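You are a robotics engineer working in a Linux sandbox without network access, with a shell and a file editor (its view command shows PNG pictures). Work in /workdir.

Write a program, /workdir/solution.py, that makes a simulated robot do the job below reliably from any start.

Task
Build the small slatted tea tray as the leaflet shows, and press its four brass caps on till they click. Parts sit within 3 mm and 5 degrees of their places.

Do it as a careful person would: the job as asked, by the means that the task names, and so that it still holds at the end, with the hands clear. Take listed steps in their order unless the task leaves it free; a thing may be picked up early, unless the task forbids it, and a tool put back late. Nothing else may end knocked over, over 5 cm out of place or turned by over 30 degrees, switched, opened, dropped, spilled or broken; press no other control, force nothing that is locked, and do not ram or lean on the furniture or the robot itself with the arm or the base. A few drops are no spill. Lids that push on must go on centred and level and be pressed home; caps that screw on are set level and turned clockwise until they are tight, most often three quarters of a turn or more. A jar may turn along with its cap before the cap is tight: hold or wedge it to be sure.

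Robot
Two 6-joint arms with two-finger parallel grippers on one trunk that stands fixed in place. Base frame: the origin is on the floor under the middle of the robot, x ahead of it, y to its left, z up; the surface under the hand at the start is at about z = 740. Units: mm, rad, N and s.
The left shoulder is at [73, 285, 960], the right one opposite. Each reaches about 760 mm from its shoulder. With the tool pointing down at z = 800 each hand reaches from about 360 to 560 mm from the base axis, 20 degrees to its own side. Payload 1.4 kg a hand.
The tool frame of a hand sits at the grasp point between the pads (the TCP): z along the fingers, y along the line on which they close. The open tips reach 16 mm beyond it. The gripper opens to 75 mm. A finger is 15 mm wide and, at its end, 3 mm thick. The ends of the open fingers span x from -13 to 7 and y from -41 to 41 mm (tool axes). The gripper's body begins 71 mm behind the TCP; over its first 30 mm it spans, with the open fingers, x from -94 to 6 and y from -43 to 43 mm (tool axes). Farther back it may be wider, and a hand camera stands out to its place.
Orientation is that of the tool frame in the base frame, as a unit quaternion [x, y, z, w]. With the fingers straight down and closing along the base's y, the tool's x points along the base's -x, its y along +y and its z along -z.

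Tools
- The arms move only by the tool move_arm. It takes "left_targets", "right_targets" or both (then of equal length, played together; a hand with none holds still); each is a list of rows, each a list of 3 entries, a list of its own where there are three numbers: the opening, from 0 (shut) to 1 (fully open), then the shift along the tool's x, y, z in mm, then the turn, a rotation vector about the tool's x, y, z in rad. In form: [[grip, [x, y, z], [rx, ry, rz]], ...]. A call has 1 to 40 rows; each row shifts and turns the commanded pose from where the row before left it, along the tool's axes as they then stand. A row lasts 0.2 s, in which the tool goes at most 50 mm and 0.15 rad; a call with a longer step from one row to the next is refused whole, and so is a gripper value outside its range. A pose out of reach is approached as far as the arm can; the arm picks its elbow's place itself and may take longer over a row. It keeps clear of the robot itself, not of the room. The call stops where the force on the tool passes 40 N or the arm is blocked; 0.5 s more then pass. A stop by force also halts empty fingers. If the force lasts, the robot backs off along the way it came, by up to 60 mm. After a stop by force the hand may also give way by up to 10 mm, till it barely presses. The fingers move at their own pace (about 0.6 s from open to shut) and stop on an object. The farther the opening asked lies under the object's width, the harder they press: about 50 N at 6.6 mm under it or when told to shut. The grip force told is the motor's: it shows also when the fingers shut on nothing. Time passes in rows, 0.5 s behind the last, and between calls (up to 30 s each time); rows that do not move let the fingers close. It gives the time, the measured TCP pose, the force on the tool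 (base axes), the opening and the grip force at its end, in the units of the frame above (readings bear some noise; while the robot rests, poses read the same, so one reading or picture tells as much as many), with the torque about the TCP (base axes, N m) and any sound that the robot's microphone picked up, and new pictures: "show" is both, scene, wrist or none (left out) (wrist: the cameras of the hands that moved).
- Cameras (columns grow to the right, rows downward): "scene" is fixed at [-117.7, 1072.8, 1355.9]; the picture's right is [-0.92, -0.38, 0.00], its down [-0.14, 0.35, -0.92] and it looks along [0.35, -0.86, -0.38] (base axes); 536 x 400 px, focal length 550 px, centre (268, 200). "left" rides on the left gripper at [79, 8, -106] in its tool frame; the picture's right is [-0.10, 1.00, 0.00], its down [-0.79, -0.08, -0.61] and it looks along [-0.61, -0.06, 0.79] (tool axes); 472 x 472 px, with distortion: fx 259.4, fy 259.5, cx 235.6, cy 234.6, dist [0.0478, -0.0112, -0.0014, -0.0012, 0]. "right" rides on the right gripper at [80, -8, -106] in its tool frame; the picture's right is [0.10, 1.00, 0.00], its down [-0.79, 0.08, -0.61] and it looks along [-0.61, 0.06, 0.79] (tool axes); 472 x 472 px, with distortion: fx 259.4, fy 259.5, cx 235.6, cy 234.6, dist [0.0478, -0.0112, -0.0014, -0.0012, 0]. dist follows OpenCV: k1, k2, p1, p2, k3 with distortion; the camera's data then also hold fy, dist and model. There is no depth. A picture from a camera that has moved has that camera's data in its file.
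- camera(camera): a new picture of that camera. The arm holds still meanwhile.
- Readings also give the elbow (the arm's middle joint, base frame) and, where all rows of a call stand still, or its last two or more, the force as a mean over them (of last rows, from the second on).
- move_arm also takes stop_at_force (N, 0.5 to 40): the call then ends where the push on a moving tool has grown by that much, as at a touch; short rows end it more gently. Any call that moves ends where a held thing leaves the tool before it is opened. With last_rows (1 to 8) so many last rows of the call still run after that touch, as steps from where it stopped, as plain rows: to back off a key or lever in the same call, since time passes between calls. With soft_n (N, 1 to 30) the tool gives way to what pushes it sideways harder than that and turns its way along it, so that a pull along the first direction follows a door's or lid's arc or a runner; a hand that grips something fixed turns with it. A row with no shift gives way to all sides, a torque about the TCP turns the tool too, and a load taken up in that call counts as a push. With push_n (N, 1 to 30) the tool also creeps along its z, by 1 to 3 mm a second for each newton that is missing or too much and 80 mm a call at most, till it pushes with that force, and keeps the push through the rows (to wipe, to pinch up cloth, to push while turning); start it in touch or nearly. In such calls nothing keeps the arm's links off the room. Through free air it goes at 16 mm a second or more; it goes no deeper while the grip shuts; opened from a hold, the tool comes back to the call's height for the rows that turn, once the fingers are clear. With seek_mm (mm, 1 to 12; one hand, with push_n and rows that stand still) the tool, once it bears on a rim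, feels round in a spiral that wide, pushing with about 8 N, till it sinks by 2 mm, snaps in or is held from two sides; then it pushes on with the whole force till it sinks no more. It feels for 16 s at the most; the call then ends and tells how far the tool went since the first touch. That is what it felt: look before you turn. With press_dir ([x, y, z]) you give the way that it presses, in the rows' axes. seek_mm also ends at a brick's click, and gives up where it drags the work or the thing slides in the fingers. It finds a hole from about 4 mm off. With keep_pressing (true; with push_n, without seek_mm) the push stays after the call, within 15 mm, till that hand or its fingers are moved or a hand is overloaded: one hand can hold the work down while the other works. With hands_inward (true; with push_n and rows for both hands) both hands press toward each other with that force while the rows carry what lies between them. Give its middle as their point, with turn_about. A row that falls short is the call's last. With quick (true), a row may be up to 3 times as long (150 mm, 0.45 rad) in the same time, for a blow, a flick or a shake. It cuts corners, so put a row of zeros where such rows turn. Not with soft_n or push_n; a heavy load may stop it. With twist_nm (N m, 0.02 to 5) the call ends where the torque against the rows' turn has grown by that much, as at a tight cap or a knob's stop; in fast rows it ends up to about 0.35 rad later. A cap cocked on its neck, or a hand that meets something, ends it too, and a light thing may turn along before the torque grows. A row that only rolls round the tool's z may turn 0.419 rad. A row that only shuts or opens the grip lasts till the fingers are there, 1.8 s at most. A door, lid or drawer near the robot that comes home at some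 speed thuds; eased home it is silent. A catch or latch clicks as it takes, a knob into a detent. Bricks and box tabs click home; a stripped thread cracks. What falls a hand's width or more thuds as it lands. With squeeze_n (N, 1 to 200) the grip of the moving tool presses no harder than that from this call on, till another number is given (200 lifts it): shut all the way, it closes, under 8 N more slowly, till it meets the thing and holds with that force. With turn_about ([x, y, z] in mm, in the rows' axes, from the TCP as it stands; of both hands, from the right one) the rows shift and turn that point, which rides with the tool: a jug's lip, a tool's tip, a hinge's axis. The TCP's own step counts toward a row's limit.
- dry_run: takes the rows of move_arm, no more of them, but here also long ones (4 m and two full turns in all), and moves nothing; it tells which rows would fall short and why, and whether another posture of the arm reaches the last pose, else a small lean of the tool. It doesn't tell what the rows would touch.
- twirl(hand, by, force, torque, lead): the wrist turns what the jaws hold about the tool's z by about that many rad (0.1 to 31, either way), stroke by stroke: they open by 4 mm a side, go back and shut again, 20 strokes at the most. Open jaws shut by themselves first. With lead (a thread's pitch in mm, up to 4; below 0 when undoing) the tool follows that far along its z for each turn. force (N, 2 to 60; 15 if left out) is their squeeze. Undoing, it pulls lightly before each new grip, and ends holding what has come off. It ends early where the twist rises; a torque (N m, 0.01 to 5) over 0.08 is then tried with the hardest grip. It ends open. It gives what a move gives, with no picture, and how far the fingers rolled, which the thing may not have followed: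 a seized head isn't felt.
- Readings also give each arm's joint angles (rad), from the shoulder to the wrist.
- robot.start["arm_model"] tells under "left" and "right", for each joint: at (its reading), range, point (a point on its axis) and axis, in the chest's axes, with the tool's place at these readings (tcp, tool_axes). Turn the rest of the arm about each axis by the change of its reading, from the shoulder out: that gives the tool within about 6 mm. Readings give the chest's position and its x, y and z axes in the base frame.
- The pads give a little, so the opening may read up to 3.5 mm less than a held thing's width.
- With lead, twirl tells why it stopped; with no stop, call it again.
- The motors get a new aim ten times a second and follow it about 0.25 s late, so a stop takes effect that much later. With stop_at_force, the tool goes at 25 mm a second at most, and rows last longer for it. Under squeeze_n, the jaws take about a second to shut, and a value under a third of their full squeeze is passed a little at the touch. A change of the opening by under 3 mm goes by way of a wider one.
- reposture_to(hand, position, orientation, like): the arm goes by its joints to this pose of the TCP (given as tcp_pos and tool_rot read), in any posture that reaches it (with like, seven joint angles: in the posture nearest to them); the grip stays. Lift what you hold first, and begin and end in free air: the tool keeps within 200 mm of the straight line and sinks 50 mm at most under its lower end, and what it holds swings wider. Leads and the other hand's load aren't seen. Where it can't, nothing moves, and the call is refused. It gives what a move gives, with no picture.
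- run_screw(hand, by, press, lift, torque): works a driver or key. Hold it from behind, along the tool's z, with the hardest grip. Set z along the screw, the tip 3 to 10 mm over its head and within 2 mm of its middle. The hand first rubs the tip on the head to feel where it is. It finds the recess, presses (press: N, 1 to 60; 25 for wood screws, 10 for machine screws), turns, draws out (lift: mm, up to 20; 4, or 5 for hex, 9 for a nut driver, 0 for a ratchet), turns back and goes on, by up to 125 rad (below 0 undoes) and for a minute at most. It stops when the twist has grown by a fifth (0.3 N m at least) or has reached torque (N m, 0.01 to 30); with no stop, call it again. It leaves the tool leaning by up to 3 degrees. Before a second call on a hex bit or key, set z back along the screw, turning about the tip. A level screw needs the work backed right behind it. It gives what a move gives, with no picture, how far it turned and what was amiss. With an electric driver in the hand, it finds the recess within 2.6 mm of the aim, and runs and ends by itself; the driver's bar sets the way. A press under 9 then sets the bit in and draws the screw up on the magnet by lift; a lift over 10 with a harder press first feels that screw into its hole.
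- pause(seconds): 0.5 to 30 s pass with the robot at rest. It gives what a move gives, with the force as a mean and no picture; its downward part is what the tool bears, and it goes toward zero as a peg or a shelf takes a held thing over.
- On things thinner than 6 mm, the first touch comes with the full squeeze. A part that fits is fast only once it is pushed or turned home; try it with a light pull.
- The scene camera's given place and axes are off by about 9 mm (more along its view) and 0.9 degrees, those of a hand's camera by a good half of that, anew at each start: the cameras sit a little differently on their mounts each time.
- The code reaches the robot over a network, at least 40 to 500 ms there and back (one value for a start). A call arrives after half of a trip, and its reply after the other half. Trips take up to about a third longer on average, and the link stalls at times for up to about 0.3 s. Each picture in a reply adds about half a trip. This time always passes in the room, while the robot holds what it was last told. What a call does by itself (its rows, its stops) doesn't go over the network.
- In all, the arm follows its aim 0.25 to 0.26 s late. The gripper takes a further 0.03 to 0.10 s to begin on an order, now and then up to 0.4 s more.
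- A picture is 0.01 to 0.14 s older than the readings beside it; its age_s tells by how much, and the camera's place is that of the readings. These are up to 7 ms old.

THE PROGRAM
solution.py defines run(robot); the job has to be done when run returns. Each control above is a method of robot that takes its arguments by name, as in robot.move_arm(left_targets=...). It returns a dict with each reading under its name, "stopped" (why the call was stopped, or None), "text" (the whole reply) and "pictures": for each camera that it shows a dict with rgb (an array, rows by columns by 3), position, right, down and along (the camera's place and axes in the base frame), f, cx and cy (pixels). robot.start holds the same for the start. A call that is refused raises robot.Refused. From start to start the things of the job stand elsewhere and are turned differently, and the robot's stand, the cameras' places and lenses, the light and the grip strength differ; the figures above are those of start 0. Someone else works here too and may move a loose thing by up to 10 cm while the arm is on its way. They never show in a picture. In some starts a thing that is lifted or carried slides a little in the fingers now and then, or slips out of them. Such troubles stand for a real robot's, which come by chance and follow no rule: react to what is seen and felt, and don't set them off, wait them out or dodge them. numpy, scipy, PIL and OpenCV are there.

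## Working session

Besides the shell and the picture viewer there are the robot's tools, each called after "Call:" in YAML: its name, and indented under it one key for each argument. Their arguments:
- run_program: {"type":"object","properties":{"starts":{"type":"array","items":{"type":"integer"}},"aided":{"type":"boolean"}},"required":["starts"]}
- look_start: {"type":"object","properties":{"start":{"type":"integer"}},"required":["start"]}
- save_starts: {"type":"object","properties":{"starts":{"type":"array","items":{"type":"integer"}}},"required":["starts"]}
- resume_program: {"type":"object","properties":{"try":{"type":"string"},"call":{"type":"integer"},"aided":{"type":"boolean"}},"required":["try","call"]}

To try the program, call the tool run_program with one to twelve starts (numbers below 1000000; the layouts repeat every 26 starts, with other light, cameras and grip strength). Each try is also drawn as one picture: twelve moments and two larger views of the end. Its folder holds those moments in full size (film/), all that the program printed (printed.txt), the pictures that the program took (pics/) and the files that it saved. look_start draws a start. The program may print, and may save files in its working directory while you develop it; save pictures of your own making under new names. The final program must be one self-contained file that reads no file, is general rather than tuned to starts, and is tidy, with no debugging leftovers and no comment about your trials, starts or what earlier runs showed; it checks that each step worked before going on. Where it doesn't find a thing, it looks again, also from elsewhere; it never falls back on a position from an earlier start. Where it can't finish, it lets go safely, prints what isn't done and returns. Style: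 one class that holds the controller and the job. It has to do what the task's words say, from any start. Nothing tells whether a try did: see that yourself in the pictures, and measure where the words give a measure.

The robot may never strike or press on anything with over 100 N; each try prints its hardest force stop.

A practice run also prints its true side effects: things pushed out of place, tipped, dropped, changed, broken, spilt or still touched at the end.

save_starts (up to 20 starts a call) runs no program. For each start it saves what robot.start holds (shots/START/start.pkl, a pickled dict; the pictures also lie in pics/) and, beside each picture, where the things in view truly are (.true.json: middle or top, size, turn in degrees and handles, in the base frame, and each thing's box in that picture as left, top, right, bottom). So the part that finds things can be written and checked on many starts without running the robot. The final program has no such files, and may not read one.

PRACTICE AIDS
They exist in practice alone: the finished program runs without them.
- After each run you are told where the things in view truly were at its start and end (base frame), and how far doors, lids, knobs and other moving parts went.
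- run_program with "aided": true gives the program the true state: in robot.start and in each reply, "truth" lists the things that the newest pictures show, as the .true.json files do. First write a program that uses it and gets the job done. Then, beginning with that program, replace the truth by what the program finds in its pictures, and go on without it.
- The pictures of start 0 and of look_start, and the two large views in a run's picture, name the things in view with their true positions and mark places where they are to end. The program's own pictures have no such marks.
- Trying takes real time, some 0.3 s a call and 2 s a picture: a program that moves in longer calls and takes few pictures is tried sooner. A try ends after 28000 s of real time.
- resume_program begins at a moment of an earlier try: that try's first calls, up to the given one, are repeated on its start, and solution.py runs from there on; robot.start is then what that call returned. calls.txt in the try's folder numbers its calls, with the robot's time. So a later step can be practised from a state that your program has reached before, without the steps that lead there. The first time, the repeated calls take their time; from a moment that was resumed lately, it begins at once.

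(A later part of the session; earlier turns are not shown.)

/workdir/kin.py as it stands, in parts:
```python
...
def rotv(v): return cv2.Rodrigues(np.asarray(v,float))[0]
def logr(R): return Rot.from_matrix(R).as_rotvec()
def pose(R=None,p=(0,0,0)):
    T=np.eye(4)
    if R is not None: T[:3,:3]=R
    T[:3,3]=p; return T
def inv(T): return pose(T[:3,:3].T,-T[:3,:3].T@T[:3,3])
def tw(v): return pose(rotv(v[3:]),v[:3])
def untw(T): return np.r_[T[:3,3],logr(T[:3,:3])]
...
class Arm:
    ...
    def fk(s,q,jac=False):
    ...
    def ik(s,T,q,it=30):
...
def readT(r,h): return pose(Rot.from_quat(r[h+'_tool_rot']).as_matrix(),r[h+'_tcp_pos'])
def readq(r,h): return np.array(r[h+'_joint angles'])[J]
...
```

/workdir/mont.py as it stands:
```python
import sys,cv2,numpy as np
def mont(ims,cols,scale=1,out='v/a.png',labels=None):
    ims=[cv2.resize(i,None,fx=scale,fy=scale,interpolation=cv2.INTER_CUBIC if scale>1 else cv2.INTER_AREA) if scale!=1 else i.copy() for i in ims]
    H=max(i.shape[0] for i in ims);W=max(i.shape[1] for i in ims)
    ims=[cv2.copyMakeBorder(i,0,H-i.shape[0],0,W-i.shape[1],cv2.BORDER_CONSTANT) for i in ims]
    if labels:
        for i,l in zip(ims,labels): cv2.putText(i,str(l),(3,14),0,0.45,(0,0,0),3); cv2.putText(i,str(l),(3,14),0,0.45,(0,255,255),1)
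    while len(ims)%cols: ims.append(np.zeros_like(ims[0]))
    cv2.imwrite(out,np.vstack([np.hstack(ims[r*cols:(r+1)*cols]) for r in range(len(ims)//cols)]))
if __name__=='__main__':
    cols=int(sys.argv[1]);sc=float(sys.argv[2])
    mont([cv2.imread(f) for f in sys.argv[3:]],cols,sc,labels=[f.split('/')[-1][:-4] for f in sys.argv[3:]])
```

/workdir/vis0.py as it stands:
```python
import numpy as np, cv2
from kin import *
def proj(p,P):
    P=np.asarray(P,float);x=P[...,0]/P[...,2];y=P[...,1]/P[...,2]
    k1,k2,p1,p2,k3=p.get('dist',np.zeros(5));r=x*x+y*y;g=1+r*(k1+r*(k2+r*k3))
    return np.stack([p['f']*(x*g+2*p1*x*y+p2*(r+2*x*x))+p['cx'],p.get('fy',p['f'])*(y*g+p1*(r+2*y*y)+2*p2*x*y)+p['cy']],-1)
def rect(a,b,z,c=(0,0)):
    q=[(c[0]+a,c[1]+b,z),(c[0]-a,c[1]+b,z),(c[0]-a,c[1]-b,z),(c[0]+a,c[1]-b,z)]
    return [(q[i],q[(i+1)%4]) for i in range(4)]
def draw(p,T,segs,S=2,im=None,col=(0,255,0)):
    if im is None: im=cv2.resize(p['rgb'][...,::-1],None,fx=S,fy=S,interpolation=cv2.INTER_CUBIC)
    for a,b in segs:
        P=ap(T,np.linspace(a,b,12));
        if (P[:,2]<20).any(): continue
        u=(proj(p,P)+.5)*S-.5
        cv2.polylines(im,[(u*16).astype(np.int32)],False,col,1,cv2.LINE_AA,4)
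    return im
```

View /workdir/v/a.png

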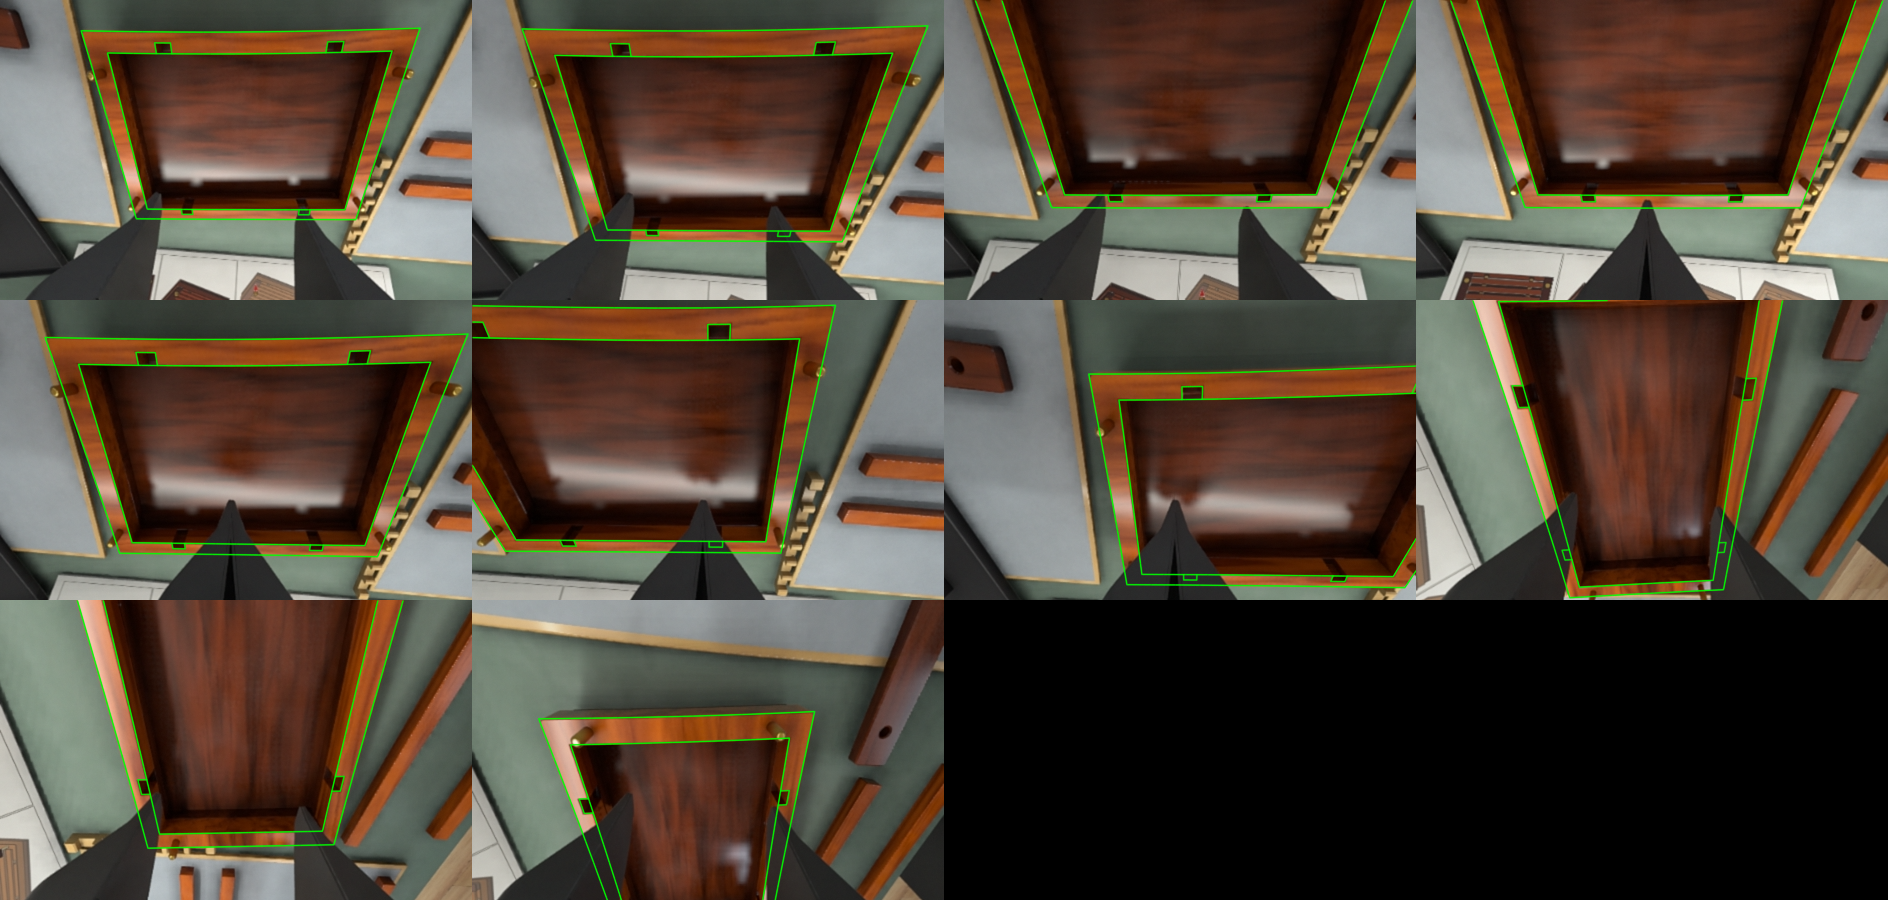

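```bash
cd /workdir; cat >> fit0.py <<'E'
def rectify(p,T,o,ex,ey,w,h,s=6,grid=5,gain=1):
    gx,gy=np.meshgrid((np.arange(int(w*s))+.5)/s,(np.arange(int(h*s))+.5)/s)
    P=np.array(o,float)+gx[...,None]*np.array(ex)+gy[...,None]*np.array(ey)
    u=proj(p,ap(T,P)).astype(np.float32)
    im=cv2.remap(p['rgb'][...,::-1].copy(),u[...,0],u[...,1],cv2.INTER_CUBIC)
    im=(255*np.clip(im/255.,0,1)**(1/gain)).astype(np.uint8)
    if grid:
        for x in np.arange(0,w,grid):
            for y in np.arange(0,h,grid): cv2.circle(im,(int(x*s),int(y*s)),1,(0,255,0),-1)
    return im
E
python3 - <<'E'
import pickle
from fit0 import *
from mont import mont
from scipy.optimize import least_squares
np.set_printoptions(precision=2,suppress=True,linewidth=160)
log=pickle.load(open('runs/005_start0/log.pkl','rb'));idx,Ts=pickle.load(open('m1.pkl','rb'))
pics=[log[i]['pictures']['right'] for i in idx]
for pin in([107,48,62],[-107,48,62],[107,-48,62],[-107,-48,62]):
    obs=[]
    for p,T in zip(pics,Ts):
        u=proj(p,ap(T,pin));im=p['rgb'].astype(float)
        yy,xx=np.mgrid[:472,:472];near=np.hypot(xx-u[0],yy-u[1])<12
        sc=cv2.GaussianBlur(np.clip(im[...,1]-im[...,2]*.8-.3*(im[...,0]-im[...,1]),0,None),(0,0),1.5)*near
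        if sc.max()<60: continue
        w=np.clip(sc-.7*sc.max(),0,None);obs.append((p,T,np.array([(w*xx).sum(),(w*yy).sum()])/w.sum()))
    r=least_squares(lambda x:np.concatenate([proj(p,ap(T,x))-u for p,T,u in obs]),pin,loss='cauchy');print(r.x,len(obs),np.abs(r.fun).mean())
ims=[rectify(pics[5],Ts[5],(40,64,50),(1,0,0),(0,0,-1),70,50,8,gain=2),rectify(pics[9],Ts[9],(40,64,50),(1,0,0),(0,0,-1),70,50,8,gain=2),rectify(pics[8],Ts[8],(-110,-64,50),(1,0,0),(0,0,-1),70,50,8,gain=2),
rectify(pics[8],Ts[8],(-100,-35,50),(0,1,0),(0,0,-1),70,50,8,gain=2),rectify(pics[4],Ts[4],(100,-35,50),(0,1,0),(0,0,-1),70,50,8,gain=2),rectify(pics[4],Ts[4],(80,-48,70),(1,0,0),(0,0,-1),70,50,8,gain=1.3)]
mont(ims,3)
E
```

```text
[108.28  50.59  64.4 ] 7 1.7382351035210972
[-107.61   49.3    65.66] 7 1.4380893198663156
[107.17 -51.45  61.74] 5 0.418460406676072
[-107.01  -51.7    62.21] 4 0.3535592717663878
```

View /workdir/v/a.png

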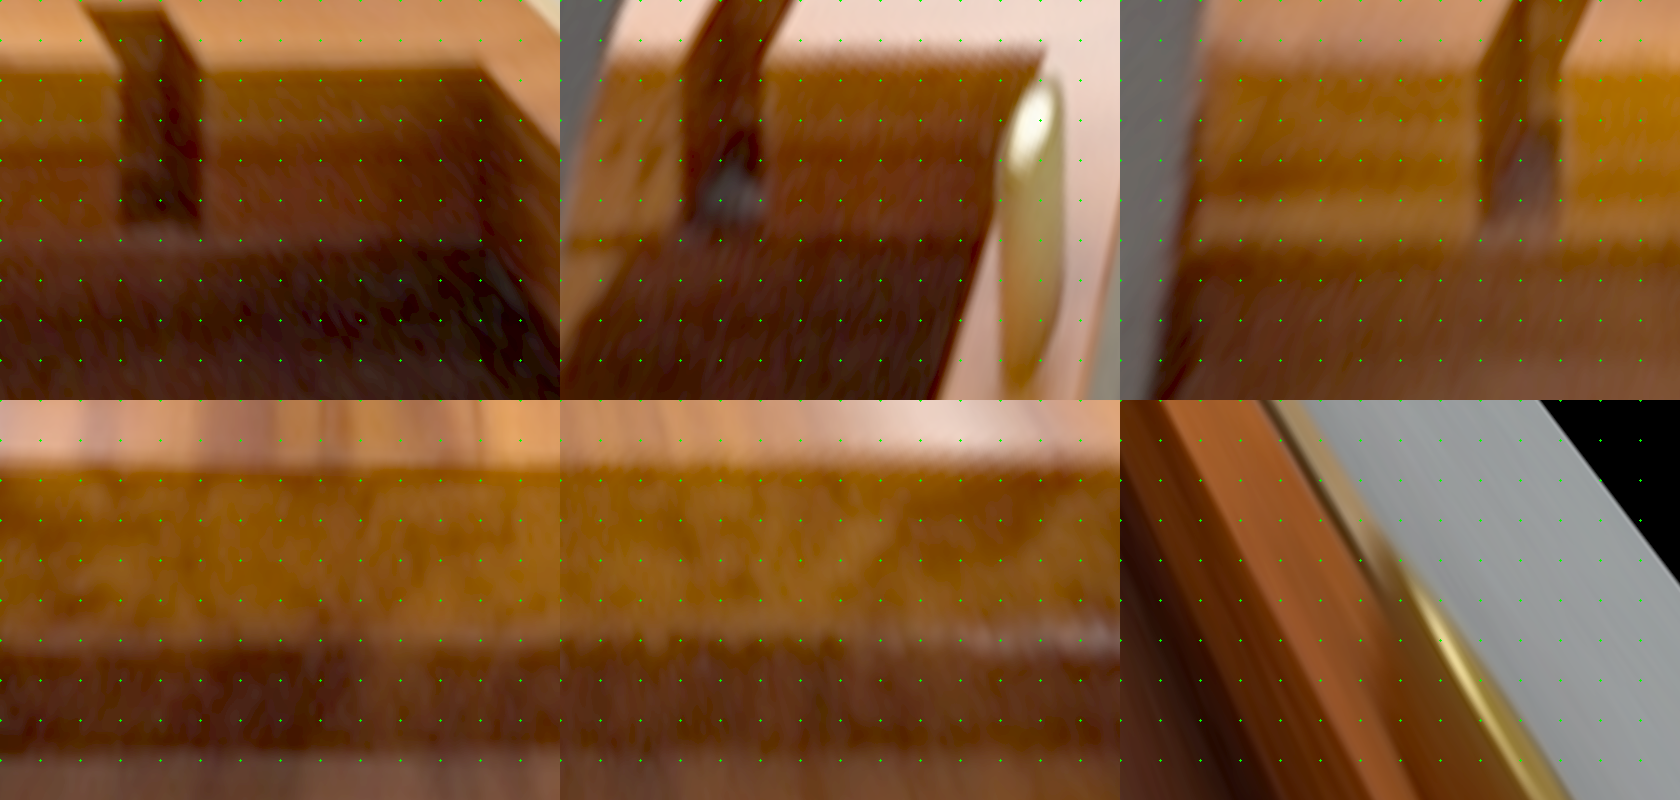

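```bash
cd /workdir
cat > base.py <<'E'
import pickle,time
class Dev:
    def __init__(s,robot):
        s.r=robot;s.st=robot.start;s.log=[]
        s.arm={h:Arm(s.st,h) for h in('left','right')}
        s.cmd={h:readT(s.st,h) for h in s.arm};s.q={h:readq(s.st,h) for h in s.arm};s.grip={h:1 for h in s.arm}
    def path(s,h,Ts,tag='',**kw):
        rows=[];c=s.cmd[h]
        for T in Ts:
            d=untw(inv(c)@T);rows.append([s.grip[h],list(d[:3]),list(d[3:])]);c=T
        r=s.r.move_arm(**{h+'_targets':rows},**kw);s.cmd[h]=c
        r=dict(r);r.update(h=h,cmd=c,tag=tag);s.log.append(r)
        if r['stopped']: print(tag,r['stopped'])
        return r
    def go(s,h,T,tag='',step=30,**kw):
        c=s.cmd[h];rv=logr(c[:3,:3].T@T[:3,:3]);dp=T[:3,3]-c[:3,3]
        n=int(max(1,np.ceil(np.linalg.norm(dp)/step),np.ceil(np.linalg.norm(rv)/.13)))
        return s.path(h,[pose(c[:3,:3]@rotv(rv*k/n),c[:3,3]+dp*k/n) for k in range(1,n+1)],tag,**kw)
def down(p,yaw,lean=0,side=0):
    return pose(rotv([0,0,np.radians(yaw)])@np.diag([-1.,1,-1])@rotv([0,-np.radians(lean),0])@rotv([np.radians(side),0,0]),p)
E
cat > exp2.py <<'E'
def run(robot):
    d=Dev(robot);rng=np.random.default_rng(1)
    F=np.array(robot.start['truth'][0]['centre']);assert 'frame' in robot.start['truth'][0]['name']
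    park={'left':down([300,330,980],0),'right':down([300,-330,980],0)}
    d.go('left',park['left']);d.go('right',park['right'])
    h='right';A=d.arm[h]
    T=down([420,-50,880],0,15);d.go(h,T);q0,e=A.ik(T,d.q[h])
    seq=list(np.arange(0,.04,.002))+list(np.arange(.04,-.04,-.002))+list(np.arange(-.04,.0401,.002))
    for x in seq: d.path(h,[A.fk(q0+x)],'ramp')
    for k in range(5): d.path(h,[d.cmd[h]]*5,'hold')
    for x in [0,.03,0,-.03,0,.02,0,-.02,0,.015,0,-.015,0,.01,0,-.01,0]: d.path(h,[A.fk(q0+x)],'step')
    for k in range(6):
        d.path(h,[A.fk(q0+rng.normal(size=6)*.03)],'away')
        d.path(h,[A.fk(q0+a*(-1)**i) for i,a in enumerate(np.linspace(.03,0,16))] if k<3 else [A.fk(q0+a*(-1)**i) for i,a in enumerate(np.linspace(.024,0,12)) for _ in (0,1)],'dither')
    for h in('right','left'):
        A=d.arm[h];n=0;sg=1 if h=='right' else -1
        for g in (0,.2,.5,1):
            d.grip[h]=g;d.go(h,down([F[0]-40,F[1]-sg*180,900],0),'fingers',show='wrist')
        d.grip[h]=0
        while n<30:
            yaw=sg*40+rng.uniform(-95,95);lean=rng.uniform(-10,30)
            T=down([0,0,0],yaw,lean,rng.uniform(-10,10));T[:3,3]=F+[0,0,rng.uniform(80,170)]+T[:3,0]*[1,1,0]*rng.uniform(-20,40)+np.r_[rng.uniform(-40,40,2),0]
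            q,e=A.ik(T,np.array([.5,.6,1.2,1.2,1.57,0]))
            if e>.1 or (q<A.rng[:,0]+.1).any() or (q>A.rng[:,1]-.1).any() or q[2]<.5: continue
            n+=1
            qa,_=A.ik(d.cmd[h],readq(d.log[-1],h));m=int(np.ceil(max(np.abs(q-qa).max()/.07,1)))
            Ts=[A.fk(qa+(q-qa)*k/m) for k in range(1,m+1)]
            for k,t in enumerate(Ts[:-1]): t[2,3]=max(t[2,3],855)
            for k in range(0,m,40): d.path(h,Ts[k:k+40],'cal' if k+40>=m else '',**({'show':'wrist'} if k+40>=m else {}))
            if n%10==0:
                for s_ in(1,-1,1):
                    d.path(h,[A.fk(q+s_*.03),A.fk(q+s_*.03),A.fk(q)],'back',show='wrist')
        d.go(h,down(d.cmd[h][:3,3]+[-40,-sg*40,40],sg*30));d.go(h,park[h])
    pickle.dump((robot.start,d.log),open('log.pkl','wb'))
E
cat kin.py base.py exp2.py > solution.py
```

```text
(no output)
```

Call:
run_program:
  starts: [2,7,8]
  aided: true

```text
start 2: the program crashed; ended at 130 s after 128 calls; force stops 0; side effects: none; picture: runs/006_start2/film.png
truly, at the start (base frame, mm): tea tray frame middle [455.0, 8.0, 773.0], turned -82.0 degrees; small drip pan middle [539.0, -333.0, 759.0], turned -149.0 degrees; tray slat middle [265.0, 270.0, 755.0], turned -90.0 degrees; tray slat middle [308.0, 270.0, 755.0], turned -90.0 degrees; tray slat middle [351.0, 270.0, 755.0], turned -90.0 degrees; tray slat middle [394.0, 270.0, 755.0], turned -90.0 degrees; tray slat middle [437.0, 270.0, 755.0], turned -90.0 degrees; tray slat middle [480.0, 270.0, 755.0], turned -90.0 degrees; notched bearer middle [523.0, 270.0, 757.0], turned -90.0 degrees; end rail middle [408.0, -168.0, 754.0], turned 161.0 degrees; notched bearer middle [626.0, 304.0, 754.0], turned 29.0 degrees; end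 rail middle [308.0, -302.0, 754.0], turned -92.0 degrees; brass cap middle [374.0, -356.0, 755.0], turned 31.0 degrees; brass cap middle [258.0, -284.0, 755.0], turned 92.0 degrees; brass cap middle [257.0, -24.0, 747.0], turned 116.0 degrees; brass cap middle [276.0, -76.0, 747.0], turned -14.0 degrees
truly, at the end (base frame, mm): tea tray frame middle [455.0, 8.0, 773.0], turned -82.0 degrees; small drip pan middle [539.0, -333.0, 759.0], turned -149.0 degrees; tray slat middle [265.0, 270.0, 755.0], turned -90.0 degrees; tray slat middle [308.0, 270.0, 755.0], turned -90.0 degrees; tray slat middle [351.0, 270.0, 755.0], turned -90.0 degrees; tray slat middle [394.0, 270.0, 755.0], turned -90.0 degrees; tray slat middle [437.0, 270.0, 755.0], turned -90.0 degrees; tray slat middle [480.0, 270.0, 755.0], turned -90.0 degrees; notched bearer middle [523.0, 270.0, 757.0], turned -90.0 degrees; end rail middle [408.0, -168.0, 754.0], turned 161.0 degrees; notched bearer middle [626.0, 304.0, 754.0], turned 29.0 degrees; end rail middle [308.0, -302.0, 754.0], turned -92.0 degrees; brass cap middle [258.0, -284.0, 755.0], turned 92.0 degrees; brass cap middle [257.0, -24.0, 747.0], turned 116.0 degrees; brass cap middle [276.0, -76.0, 747.0], turned -14.0 degrees; pan board middle [405.0, -251.0, 744.0], turned -91.0 degrees
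Traceback (most recent call last):
  File "solution.py", line 78, in run
    d.path(h,[A.fk(q0+a*(-1)**i) for i,a in enumerate(np.linspace(.03,0,16))] if k<3 else [A.fk(q0+a*(-1)**i) for i,a in enumerate(np.linspace(.024,0,12)) for _ in (0,1)],'dither')
    ~~~~~~^^^^^^^^^^^^^^^^^^^^^^^^^^^^^^^^^^^^^^^^^^^^^^^^^^^^^^^^^^^^^^^^^^^^^^^^^^^^^^^^^^^^^^^^^^^^^^^^^^^^^^^^^^^^^^^^^^^^^^^^^^^^^^^^^^^^^^^^^^^^^^^^^^^^^^^^^^^^^^^^^^^^^^^^^^
  File "solution.py", line 55, in path
    r=s.r.move_arm(**{h+'_targets':rows},**kw);s.cmd[h]=c
Refused: row 2 steps farther than a row can; nothing moved

start 7: the program crashed; ended at 126 s after 128 calls; force stops 0; side effects: none; picture: runs/006_start7/film.png
truly, at the start (base frame, mm): tea tray frame middle [425.0, 9.0, 773.0], turned -94.0 degrees; small drip pan middle [506.0, -324.0, 759.0], turned -180.0 degrees; tray slat middle [166.0, 300.0, 747.0], turned -90.0 degrees; tray slat middle [271.0, 343.0, 755.0], turned 92.0 degrees; tray slat middle [301.0, 270.0, 755.0], turned -90.0 degrees; tray slat middle [344.0, 270.0, 755.0], turned -90.0 degrees; tray slat middle [387.0, 270.0, 755.0], turned -90.0 degrees; tray slat middle [430.0, 270.0, 755.0], turned -90.0 degrees; notched bearer middle [634.0, 281.0, 749.0], turned -26.0 degrees; end rail middle [267.0, -218.0, 754.0], turned -89.0 degrees; notched bearer middle [495.0, 241.0, 757.0], turned 113.0 degrees; end rail middle [237.0, 0.0, 746.0], turned -33.0 degrees; brass cap middle [296.0, -336.0, 755.0], turned -77.0 degrees; brass cap middle [201.0, -117.0, 747.0], turned -79.0 degrees; brass cap middle [262.0, -109.0, 747.0], turned 79.0 degrees; brass cap middle [313.0, -257.0, 755.0], turned 26.0 degrees
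truly, at the end (base frame, mm): tea tray frame middle [425.0, 9.0, 773.0], turned -94.0 degrees; small drip pan middle [506.0, -324.0, 759.0], turned -180.0 degrees; tray slat middle [166.0, 300.0, 747.0], turned -90.0 degrees; tray slat middle [271.0, 343.0, 755.0], turned 92.0 degrees; tray slat middle [301.0, 270.0, 755.0], turned -90.0 degrees; tray slat middle [344.0, 270.0, 755.0], turned -90.0 degrees; tray slat middle [387.0, 270.0, 755.0], turned -90.0 degrees; tray slat middle [430.0, 270.0, 755.0], turned -90.0 degrees; notched bearer middle [634.0, 281.0, 749.0], turned -26.0 degrees; end rail middle [267.0, -218.0, 754.0], turned -89.0 degrees; notched bearer middle [495.0, 241.0, 757.0], turned 113.0 degrees; end rail middle [237.0, 0.0, 746.0], turned -33.0 degrees; brass cap middle [201.0, -117.0, 747.0], turned -79.0 degrees; brass cap middle [262.0, -109.0, 747.0], turned 79.0 degrees; brass cap middle [313.0, -257.0, 755.0], turned 26.0 degrees; tea tray leaflet middle [660.0, -13.0, 873.0], turned -87.0 degrees
Traceback (most recent call last):
  File "solution.py", line 78, in run
    d.path(h,[A.fk(q0+a*(-1)**i) for i,a in enumerate(np.linspace(.03,0,16))] if k<3 else [A.fk(q0+a*(-1)**i) for i,a in enumerate(np.linspace(.024,0,12)) for _ in (0,1)],'dither')
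    ~~~~~~^^^^^^^^^^^^^^^^^^^^^^^^^^^^^^^^^^^^^^^^^^^^^^^^^^^^^^^^^^^^^^^^^^^^^^^^^^^^^^^^^^^^^^^^^^^^^^^^^^^^^^^^^^^^^^^^^^^^^^^^^^^^^^^^^^^^^^^^^^^^^^^^^^^^^^^^^^^^^^^^^^^^^^^^^^
  File "solution.py", line 55, in path
    r=s.r.move_arm(**{h+'_targets':rows},**kw);s.cmd[h]=c
Refused: row 2 steps farther than a row can; nothing moved

start 8: the program crashed; ended at 149 s after 128 calls; force stops 0; side effects: none; picture: runs/006_start8/film.png
truly, at the start (base frame, mm): tea tray frame middle [401.0, 5.0, 773.0], turned 125.0 degrees; small drip pan middle [540.0, -260.0, 759.0], turned -90.0 degrees; tray slat middle [315.0, 270.0, 755.0], turned -90.0 degrees; tray slat middle [358.0, 270.0, 755.0], turned -90.0 degrees; tray slat middle [401.0, 270.0, 755.0], turned -90.0 degrees; tray slat middle [444.0, 270.0, 755.0], turned -90.0 degrees; tray slat middle [487.0, 270.0, 755.0], turned -90.0 degrees; tray slat middle [530.0, 270.0, 755.0], turned -90.0 degrees; notched bearer middle [579.0, 45.0, 749.0], turned -86.0 degrees; end rail middle [440.0, -234.0, 754.0], turned -94.0 degrees; notched bearer middle [630.0, 354.0, 757.0], turned -89.0 degrees; end rail middle [379.0, -260.0, 754.0], turned -90.0 degrees; brass cap middle [434.0, -403.0, 747.0], turned -40.0 degrees; brass cap middle [330.0, -407.0, 747.0], turned -140.0 degrees; brass cap middle [346.0, -257.0, 755.0], turned -81.0 degrees; brass cap middle [281.0, -402.0, 747.0], turned -109.0 degrees
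truly, at the end (base frame, mm): tea tray frame middle [401.0, 5.0, 773.0], turned 125.0 degrees; small drip pan middle [540.0, -260.0, 759.0], turned -90.0 degrees; tray slat middle [315.0, 270.0, 755.0], turned -90.0 degrees; tray slat middle [358.0, 270.0, 755.0], turned -90.0 degrees; tray slat middle [401.0, 270.0, 755.0], turned -90.0 degrees; tray slat middle [444.0, 270.0, 755.0], turned -90.0 degrees; tray slat middle [487.0, 270.0, 755.0], turned -90.0 degrees; tray slat middle [530.0, 270.0, 755.0], turned -90.0 degrees; notched bearer middle [579.0, 45.0, 749.0], turned -86.0 degrees; end rail middle [440.0, -234.0, 754.0], turned -94.0 degrees; notched bearer middle [630.0, 354.0, 757.0], turned -89.0 degrees; end rail middle [379.0, -260.0, 754.0], turned -90.0 degrees; brass cap middle [434.0, -403.0, 747.0], turned -40.0 degrees; pan board middle [460.0, -260.0, 744.0], turned -90.0 degrees; slat board middle [465.0, 270.0, 744.0], turned -90.0 degrees; tea tray leaflet middle [792.0, -14.0, 873.0], turned -94.0 degrees
Traceback (most recent call last):
  File "solution.py", line 78, in run
    d.path(h,[A.fk(q0+a*(-1)**i) for i,a in enumerate(np.linspace(.03,0,16))] if k<3 else [A.fk(q0+a*(-1)**i) for i,a in enumerate(np.linspace(.024,0,12)) for _ in (0,1)],'dither')
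    ~~~~~~^^^^^^^^^^^^^^^^^^^^^^^^^^^^^^^^^^^^^^^^^^^^^^^^^^^^^^^^^^^^^^^^^^^^^^^^^^^^^^^^^^^^^^^^^^^^^^^^^^^^^^^^^^^^^^^^^^^^^^^^^^^^^^^^^^^^^^^^^^^^^^^^^^^^^^^^^^^^^^^^^^^^^^^^^^
  File "solution.py", line 55, in path
    r=s.r.move_arm(**{h+'_targets':rows},**kw);s.cmd[h]=c
Refused: row 2 steps farther than a row can; nothing moved
```

```bash
cd /workdir; ls runs
```

```text
003_start1
005_start0
006_start2
006_start7
006_start8
```

```bash
cd /workdir; python3 - <<'E'
s=open('base.py').read()
s=s.replace("""            d=untw(inv(c)@T);rows.append([s.grip[h],list(d[:3]),list(d[3:])]);c=T
""","""            d=untw(inv(c)@T);n=int(max(1,np.ceil(np.linalg.norm(d[:3])/49),np.ceil(np.linalg.norm(d[3:])/.148)));c0=c
            for k in range(1,n+1):
                t=c0@tw(d*k/n);e=untw(inv(c)@t);rows.append([s.grip[h],list(e[:3]),list(e[3:])]);c=t
        while len(rows)>40:
            s.r.move_arm(**{h+'_targets':rows[:40]});rows=rows[40:]
""")
s+='''
def run(robot):
    d=Dev(robot)
    try: job(d,robot)
    finally: pickle.dump((robot.start,d.log),open('log.pkl','wb'))
'''
open('base.py','w').write(s)
s=open('exp2.py').read()
s=s.replace("def run(robot):\n    d=Dev(robot);","def job(d,robot):\n    ").replace("    pickle.dump((robot.start,d.log),open('log.pkl','wb'))\n","")
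s=s.replace("a*(-1)**i","a*(-1)**i*np.array([1,1,1,-1,1,1])")
open('exp2.py','w').write(s)
E
cat kin.py base.py exp2.py > solution.py
```

```text
(no output)
```

Call:
run_program:
  starts: [2,7,8]
  aided: true

```text
start 2: the program ran to its end; ended at 444 s after 228 calls; force stops 0; side effects: none; picture: runs/007_start2/film.png
truly, at the start (base frame, mm): tea tray frame middle [455.0, 8.0, 773.0], turned -82.0 degrees; small drip pan middle [539.0, -333.0, 759.0], turned -149.0 degrees; tray slat middle [265.0, 270.0, 755.0], turned -90.0 degrees; tray slat middle [308.0, 270.0, 755.0], turned -90.0 degrees; tray slat middle [351.0, 270.0, 755.0], turned -90.0 degrees; tray slat middle [394.0, 270.0, 755.0], turned -90.0 degrees; tray slat middle [437.0, 270.0, 755.0], turned -90.0 degrees; tray slat middle [480.0, 270.0, 755.0], turned -90.0 degrees; notched bearer middle [523.0, 270.0, 757.0], turned -90.0 degrees; end rail middle [408.0, -168.0, 754.0], turned 161.0 degrees; notched bearer middle [626.0, 304.0, 754.0], turned 29.0 degrees; end rail middle [308.0, -302.0, 754.0], turned -92.0 degrees; brass cap middle [374.0, -356.0, 755.0], turned 31.0 degrees; brass cap middle [258.0, -284.0, 755.0], turned 92.0 degrees; brass cap middle [257.0, -24.0, 747.0], turned 116.0 degrees; brass cap middle [276.0, -76.0, 747.0], turned -14.0 degrees
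truly, at the end (base frame, mm): tea tray frame middle [455.0, 8.0, 773.0], turned -82.0 degrees; small drip pan middle [539.0, -333.0, 759.0], turned -149.0 degrees; tray slat middle [265.0, 270.0, 755.0], turned -90.0 degrees; tray slat middle [308.0, 270.0, 755.0], turned -90.0 degrees; tray slat middle [351.0, 270.0, 755.0], turned -90.0 degrees; tray slat middle [394.0, 270.0, 755.0], turned -90.0 degrees; tray slat middle [437.0, 270.0, 755.0], turned -90.0 degrees; tray slat middle [480.0, 270.0, 755.0], turned -90.0 degrees; notched bearer middle [523.0, 270.0, 757.0], turned -90.0 degrees; end rail middle [408.0, -168.0, 754.0], turned 161.0 degrees; notched bearer middle [626.0, 304.0, 754.0], turned 29.0 degrees; end rail middle [308.0, -302.0, 754.0], turned -92.0 degrees; brass cap middle [374.0, -356.0, 755.0], turned 31.0 degrees; brass cap middle [258.0, -284.0, 755.0], turned 92.0 degrees; brass cap middle [257.0, -24.0, 747.0], turned 116.0 degrees; brass cap middle [276.0, -76.0, 747.0], turned -14.0 degrees

start 7: the program ran to its end; ended at 445 s after 229 calls; force stops 0; side effects: none; picture: runs/007_start7/film.png
truly, at the start (base frame, mm): tea tray frame middle [425.0, 9.0, 773.0], turned -94.0 degrees; small drip pan middle [506.0, -324.0, 759.0], turned -180.0 degrees; tray slat middle [166.0, 300.0, 747.0], turned -90.0 degrees; tray slat middle [271.0, 343.0, 755.0], turned 92.0 degrees; tray slat middle [301.0, 270.0, 755.0], turned -90.0 degrees; tray slat middle [344.0, 270.0, 755.0], turned -90.0 degrees; tray slat middle [387.0, 270.0, 755.0], turned -90.0 degrees; tray slat middle [430.0, 270.0, 755.0], turned -90.0 degrees; notched bearer middle [634.0, 281.0, 749.0], turned -26.0 degrees; end rail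 middle [267.0, -218.0, 754.0], turned -89.0 degrees; notched bearer middle [495.0, 241.0, 757.0], turned 113.0 degrees; end rail middle [237.0, 0.0, 746.0], turned -33.0 degrees; brass cap middle [296.0, -336.0, 755.0], turned -77.0 degrees; brass cap middle [201.0, -117.0, 747.0], turned -79.0 degrees; brass cap middle [262.0, -109.0, 747.0], turned 79.0 degrees; brass cap middle [313.0, -257.0, 755.0], turned 26.0 degrees
truly, at the end (base frame, mm): tea tray frame middle [425.0, 9.0, 773.0], turned -94.0 degrees; small drip pan middle [506.0, -324.0, 759.0], turned -180.0 degrees; tray slat middle [166.0, 300.0, 747.0], turned -90.0 degrees; tray slat middle [271.0, 343.0, 755.0], turned 92.0 degrees; tray slat middle [301.0, 270.0, 755.0], turned -90.0 degrees; tray slat middle [344.0, 270.0, 755.0], turned -90.0 degrees; tray slat middle [387.0, 270.0, 755.0], turned -90.0 degrees; tray slat middle [430.0, 270.0, 755.0], turned -90.0 degrees; notched bearer middle [634.0, 281.0, 749.0], turned -26.0 degrees; end rail middle [267.0, -218.0, 754.0], turned -89.0 degrees; notched bearer middle [495.0, 241.0, 757.0], turned 113.0 degrees; end rail middle [237.0, 0.0, 746.0], turned -33.0 degrees; brass cap middle [296.0, -336.0, 755.0], turned -77.0 degrees; brass cap middle [201.0, -117.0, 747.0], turned -79.0 degrees; brass cap middle [262.0, -109.0, 747.0], turned 79.0 degrees; brass cap middle [313.0, -257.0, 755.0], turned 26.0 degrees

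start 8: the program ran to its end; ended at 498 s after 229 calls; force stops 0; side effects: none; picture: runs/007_start8/film.png
truly, at the start (base frame, mm): tea tray frame middle [401.0, 5.0, 773.0], turned 125.0 degrees; small drip pan middle [540.0, -260.0, 759.0], turned -90.0 degrees; tray slat middle [315.0, 270.0, 755.0], turned -90.0 degrees; tray slat middle [358.0, 270.0, 755.0], turned -90.0 degrees; tray slat middle [401.0, 270.0, 755.0], turned -90.0 degrees; tray slat middle [444.0, 270.0, 755.0], turned -90.0 degrees; tray slat middle [487.0, 270.0, 755.0], turned -90.0 degrees; tray slat middle [530.0, 270.0, 755.0], turned -90.0 degrees; notched bearer middle [579.0, 45.0, 749.0], turned -86.0 degrees; end rail middle [440.0, -234.0, 754.0], turned -94.0 degrees; notched bearer middle [630.0, 354.0, 757.0], turned -89.0 degrees; end rail middle [379.0, -260.0, 754.0], turned -90.0 degrees; brass cap middle [434.0, -403.0, 747.0], turned -40.0 degrees; brass cap middle [330.0, -407.0, 747.0], turned -140.0 degrees; brass cap middle [346.0, -257.0, 755.0], turned -81.0 degrees; brass cap middle [281.0, -402.0, 747.0], turned -109.0 degrees
truly, at the end (base frame, mm): tea tray frame middle [401.0, 5.0, 773.0], turned 125.0 degrees; small drip pan middle [540.0, -260.0, 759.0], turned -90.0 degrees; tray slat middle [315.0, 270.0, 755.0], turned -90.0 degrees; tray slat middle [358.0, 270.0, 755.0], turned -90.0 degrees; tray slat middle [401.0, 270.0, 755.0], turned -90.0 degrees; tray slat middle [444.0, 270.0, 755.0], turned -90.0 degrees; tray slat middle [487.0, 270.0, 755.0], turned -90.0 degrees; tray slat middle [530.0, 270.0, 755.0], turned -90.0 degrees; notched bearer middle [579.0, 45.0, 749.0], turned -86.0 degrees; end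 rail middle [440.0, -234.0, 754.0], turned -94.0 degrees; notched bearer middle [630.0, 354.0, 757.0], turned -89.0 degrees; end rail middle [379.0, -260.0, 754.0], turned -90.0 degrees; brass cap middle [434.0, -403.0, 747.0], turned -40.0 degrees; brass cap middle [330.0, -407.0, 747.0], turned -140.0 degrees; brass cap middle [346.0, -257.0, 755.0], turned -81.0 degrees; brass cap middle [281.0, -402.0, 747.0], turned -109.0 degrees
```

```bash
cd /workdir; ls runs
```

```text
003_start1
005_start0
006_start2
006_start7
006_start8
007_start2
007_start7
007_start8
```

```bash
cd /workdir; python3 -c "import matplotlib; print(matplotlib.__version__)"; python3 -c "import torch" ; python3 -c "import numba"; cat > plot.py <<'E'
import numpy as np,cv2
COL=[(255,0,0),(0,140,0),(0,0,255),(200,0,200),(0,160,200),(0,0,0),(160,160,0)]
def plot(series,W=620,H=300,title='',dots=False):
    im=np.full((H,W,3),255,np.uint8)
    X=np.concatenate([np.asarray(s[0],float) for s in series]);Y=np.concatenate([np.asarray(s[1],float) for s in series])
    x0,x1,y0,y1=X.min(),X.max()+1e-9,Y.min(),Y.max()+1e-9
    f=lambda x,y:np.stack([45+(np.asarray(x)-x0)/(x1-x0)*(W-55),H-20-(np.asarray(y)-y0)/(y1-y0)*(H-40)],-1).astype(np.int32)
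    def ticks(a,b):
        s=10**np.floor(np.log10((b-a)/4));s*=min([k for k in(1,2,5,10) if (b-a)/(s*k)<9]);return np.arange(np.ceil(a/s)*s,b,s)
    for t in ticks(y0,y1): p=f(x0,t);cv2.line(im,tuple(p),(W,p[1]),(220,220,220));cv2.putText(im,f'{t:.4g}',(0,p[1]+4),0,.35,(0,0,0))
    for t in ticks(x0,x1): p=f(t,y0);cv2.line(im,tuple(p),(p[0],15),(220,220,220));cv2.putText(im,f'{t:.4g}',(p[0]-8,H-5),0,.35,(0,0,0))
    for k,s in enumerate(series):
        P=f(s[0],s[1])
        if not dots: cv2.polylines(im,[P],False,COL[k%7],1,cv2.LINE_AA)
        else:
            for p in P: cv2.circle(im,tuple(p),2,COL[k%7],-1)
    cv2.putText(im,title,(200,12),0,.45,(0,0,0));return im
E
python3 - <<'E'
import pickle
from kin import *
from plot import plot
from mont import mont
np.set_printoptions(precision=1,suppress=True,linewidth=160)
D=[]
for s in(2,7,8):
    st,log=pickle.load(open(f'runs/007_start{s}/log.pkl','rb'));A=Arm(st,'right')
    L=[r for r in log if r['tag'] in('ramp','hold','step','away','dither')]
    qc=np.array([A.ik(r['cmd'],readq(r,'right'))[0] for r in L]);q=np.array([readq(r,'right') for r in L]);q2=np.array([A.ik(readT(r,'right'),readq(r,'right'))[0] for r in L])
    D.append((qc-qc[0],q-qc[0],q2-qc[0]))
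    if s==2:
        for r,a,b in list(zip(L,qc,q))[99:]: print(r['tag'],(a-qc[0])*1000,(b-a)*1000,np.array(r['right_tcp_pos'])-r['cmd'][:3,3])
ims=[plot([(c[:101,j]*1000,(q-c)[:101,j]*1000) for c,q,q2 in D],title=f'j{j}') for j in range(6)]
mont(ims,3)
E
```

```text
ramp [38. 38. 38. 38. 38. 38.] [ -3.4 -11.4  -8.3  -3.3 -10.   -6.2] [3.8 2.6 6.4]
ramp [40. 40. 40. 40. 40. 40.] [ -3.4 -13.4  -1.3  -5.3 -12.   -6.2] [2.2 1.8 5.5]
hold [40. 40. 40. 40. 40. 40.] [ -3.4 -13.4  -1.3  -5.3 -12.   -6.2] [2.1 1.8 5.3]
hold [40. 40. 40. 40. 40. 40.] [ -3.4 -12.4  -0.3  -5.3 -12.   -6.2] [2.  1.8 5.2]
hold [40. 40. 40. 40. 40. 40.] [ -3.4 -12.4  -0.3  -5.3 -12.   -6.2] [1.9 1.8 5.1]
hold [40. 40. 40. 40. 40. 40.] [ -3.4 -12.4  -0.3  -5.3 -12.   -6.2] [1.8 1.7 5. ]
hold [40. 40. 40. 40. 40. 40.] [ -3.4 -12.4  -0.3  -5.3 -12.   -4.2] [1.5 1.9 4.6]
step [-0. -0.  0. -0.  0. -0.] [ 6.6 22.6  5.7 12.7 12.   7.8] [ -5.4  -2.5 -10.9]
step [30. 30. 30. 30. 30. 30.] [ -7.4  -3.4 -14.3  -4.3  -9.   -8.2] [5.5 1.9 5. ]
step [-0. -0.  0. -0.  0. -0.] [ 3.6 22.6 10.7  3.7  7.   5.8] [ -5.   -3.3 -12.1]
step [-30. -30. -30. -30. -30. -30.] [ 3.6 21.6  5.7  8.7 13.   7.8] [ -4.2  -2.7 -11.3]
step [ 0. -0.  0. -0.  0. -0.] [ -3.4  -6.4 -10.3  -3.3  -7.   -5.2] [4.  2.2 5.7]
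step [20. 20. 20. 20. 20. 20.] [ -2.4  -9.4 -13.3  -4.3  -9.   -4.2] [4.9 3.4 7.2]
step [ 0. -0.  0. -0.  0.  0.] [3.6 8.6 6.7 3.7 4.  8.8] [-3.3 -0.7 -5.2]
step [-20. -20. -20. -20. -20. -20.] [ 0.6 23.6  9.7  9.7  8.   7.8] [ -5.2  -4.  -12.6]
step [ 0.  0. -0.  0.  0.  0.] [-1.4  5.6 -7.3 -3.3 -2.  -3.2] [2.7 0.8 0. ]
step [15. 15. 15. 15. 15. 15.] [ -4.4  -7.4  -8.3  -6.3 -10.   -4.2] [3.9 2.2 5.3]
step [ 0.  0. -0.  0.  0.  0.] [3.6 5.6 6.7 6.7 2.  5.8] [-4.  -1.3 -4.2]
step [-15. -15. -15. -15. -15. -15.] [ 2.6 18.6 11.7 -0.3  8.   6.8] [ -3.4  -2.2 -10.8]
step [ 0.  0. -0.  0.  0.  0.] [-5.4  5.6 -1.3 -8.3 -3.  -5.2] [ 2.8 -0.2 -1.7]
step [10. 10. 10. 10. 10. 10.] [-3.4 -4.4 -4.3 -6.3 -6.  -4.2] [3.4 1.3 3.5]
step [ 0.  0. -0.  0.  0.  0.] [3.6 5.6 3.7 1.7 4.  3.8] [-1.9 -0.6 -3.2]
step [-10. -10. -10. -10. -10. -10.] [ 4.6 13.6  9.7  4.7 10.   4.8] [-4.2 -2.  -8.5]
step [ 0.  0. -0.  0.  0.  0.] [-0.4  3.6 -0.3 -1.3  0.  -3.2] [ 0.3 -0.2 -1.7]
away [ 10.4  24.6   9.9 -39.1  27.2  13.4] [  0.2 -12.1  -8.2   7.8  -2.1  -4.6] [1.4 1.3 7.8]
dither [ 0.  0. -0.  0.  0.  0.] [ 1.6  3.6  3.7 -1.3  4.   3.8] [-0.3 -0.3 -2.5]
away [-16.1  17.4  10.9   8.8   0.9  16.4] [  5.7 -11.8   1.8  -5.1   3.2  -3.6] [1.  2.2 4.7]
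dither [-0.  0. -0.  0. -0.  0.] [-1.4  8.6 -0.3 -0.3  0.  -1.2] [-0.1 -0.9 -3.8]
away [-22.1  -4.9 -14.5  18.    1.2  -8.8] [  4.7  13.5  14.2 -16.3   0.8   3.6] [-2.1  0.9 -8.8]
dither [ 0.  0. -0.  0.  0.  0.] [-0.4  7.6 -1.3  3.7  0.   1.8] [-0.8 -0.2 -2.7]
away [-23.5  -7.7   0.2  -8.3  38.8  30.2] [  2.   13.3  -0.5   7.  -10.8  -7.4] [-3.4  0.8 -5.5]
dither [ 0.  0. -0.  0.  0.  0.] [-0.4  8.6  3.7 -0.3 -2.   0.8] [-1.7 -0.3 -4.6]
away [-81.3 -56.7  -5.2 -12.7   6.4   6.5] [ 2.9 20.3  7.   0.3 -2.4 -4.7] [ -3.2  -0.7 -10.7]
dither [ 0.  0. -0.  0.  0.  0.] [ 1.6  5.6  8.7 -3.3 -2.   0.8] [-1.9 -0.5 -4.3]
away [ 63.5 -33.4 -11.3  61.3  19.4  19.9] [ -4.   22.9  10.1  -8.6 -10.4  -7.1] [ -1.6  -1.4 -11.4]
dither [ 0.  0. -0.  0.  0.  0.] [ 1.6  1.6  1.7 -3.3  0.  -1.2] [-0.1  0.5 -1.1]Traceback (most recent call last):
  File "<string>", line 1, in <module>
    import matplotlib; print(matplotlib.__version__)
    ^^^^^^^^^^^^^^^^^
ModuleNotFoundError: No module named 'matplotlib'
Traceback (most recent call last):
  File "<string>", line 1, in <module>
    import torch
ModuleNotFoundError: No module named 'torch'
Traceback (most recent call last):
  File "<string>", line 1, in <module>
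    import numba
ModuleNotFoundError: No module named 'numba'
```

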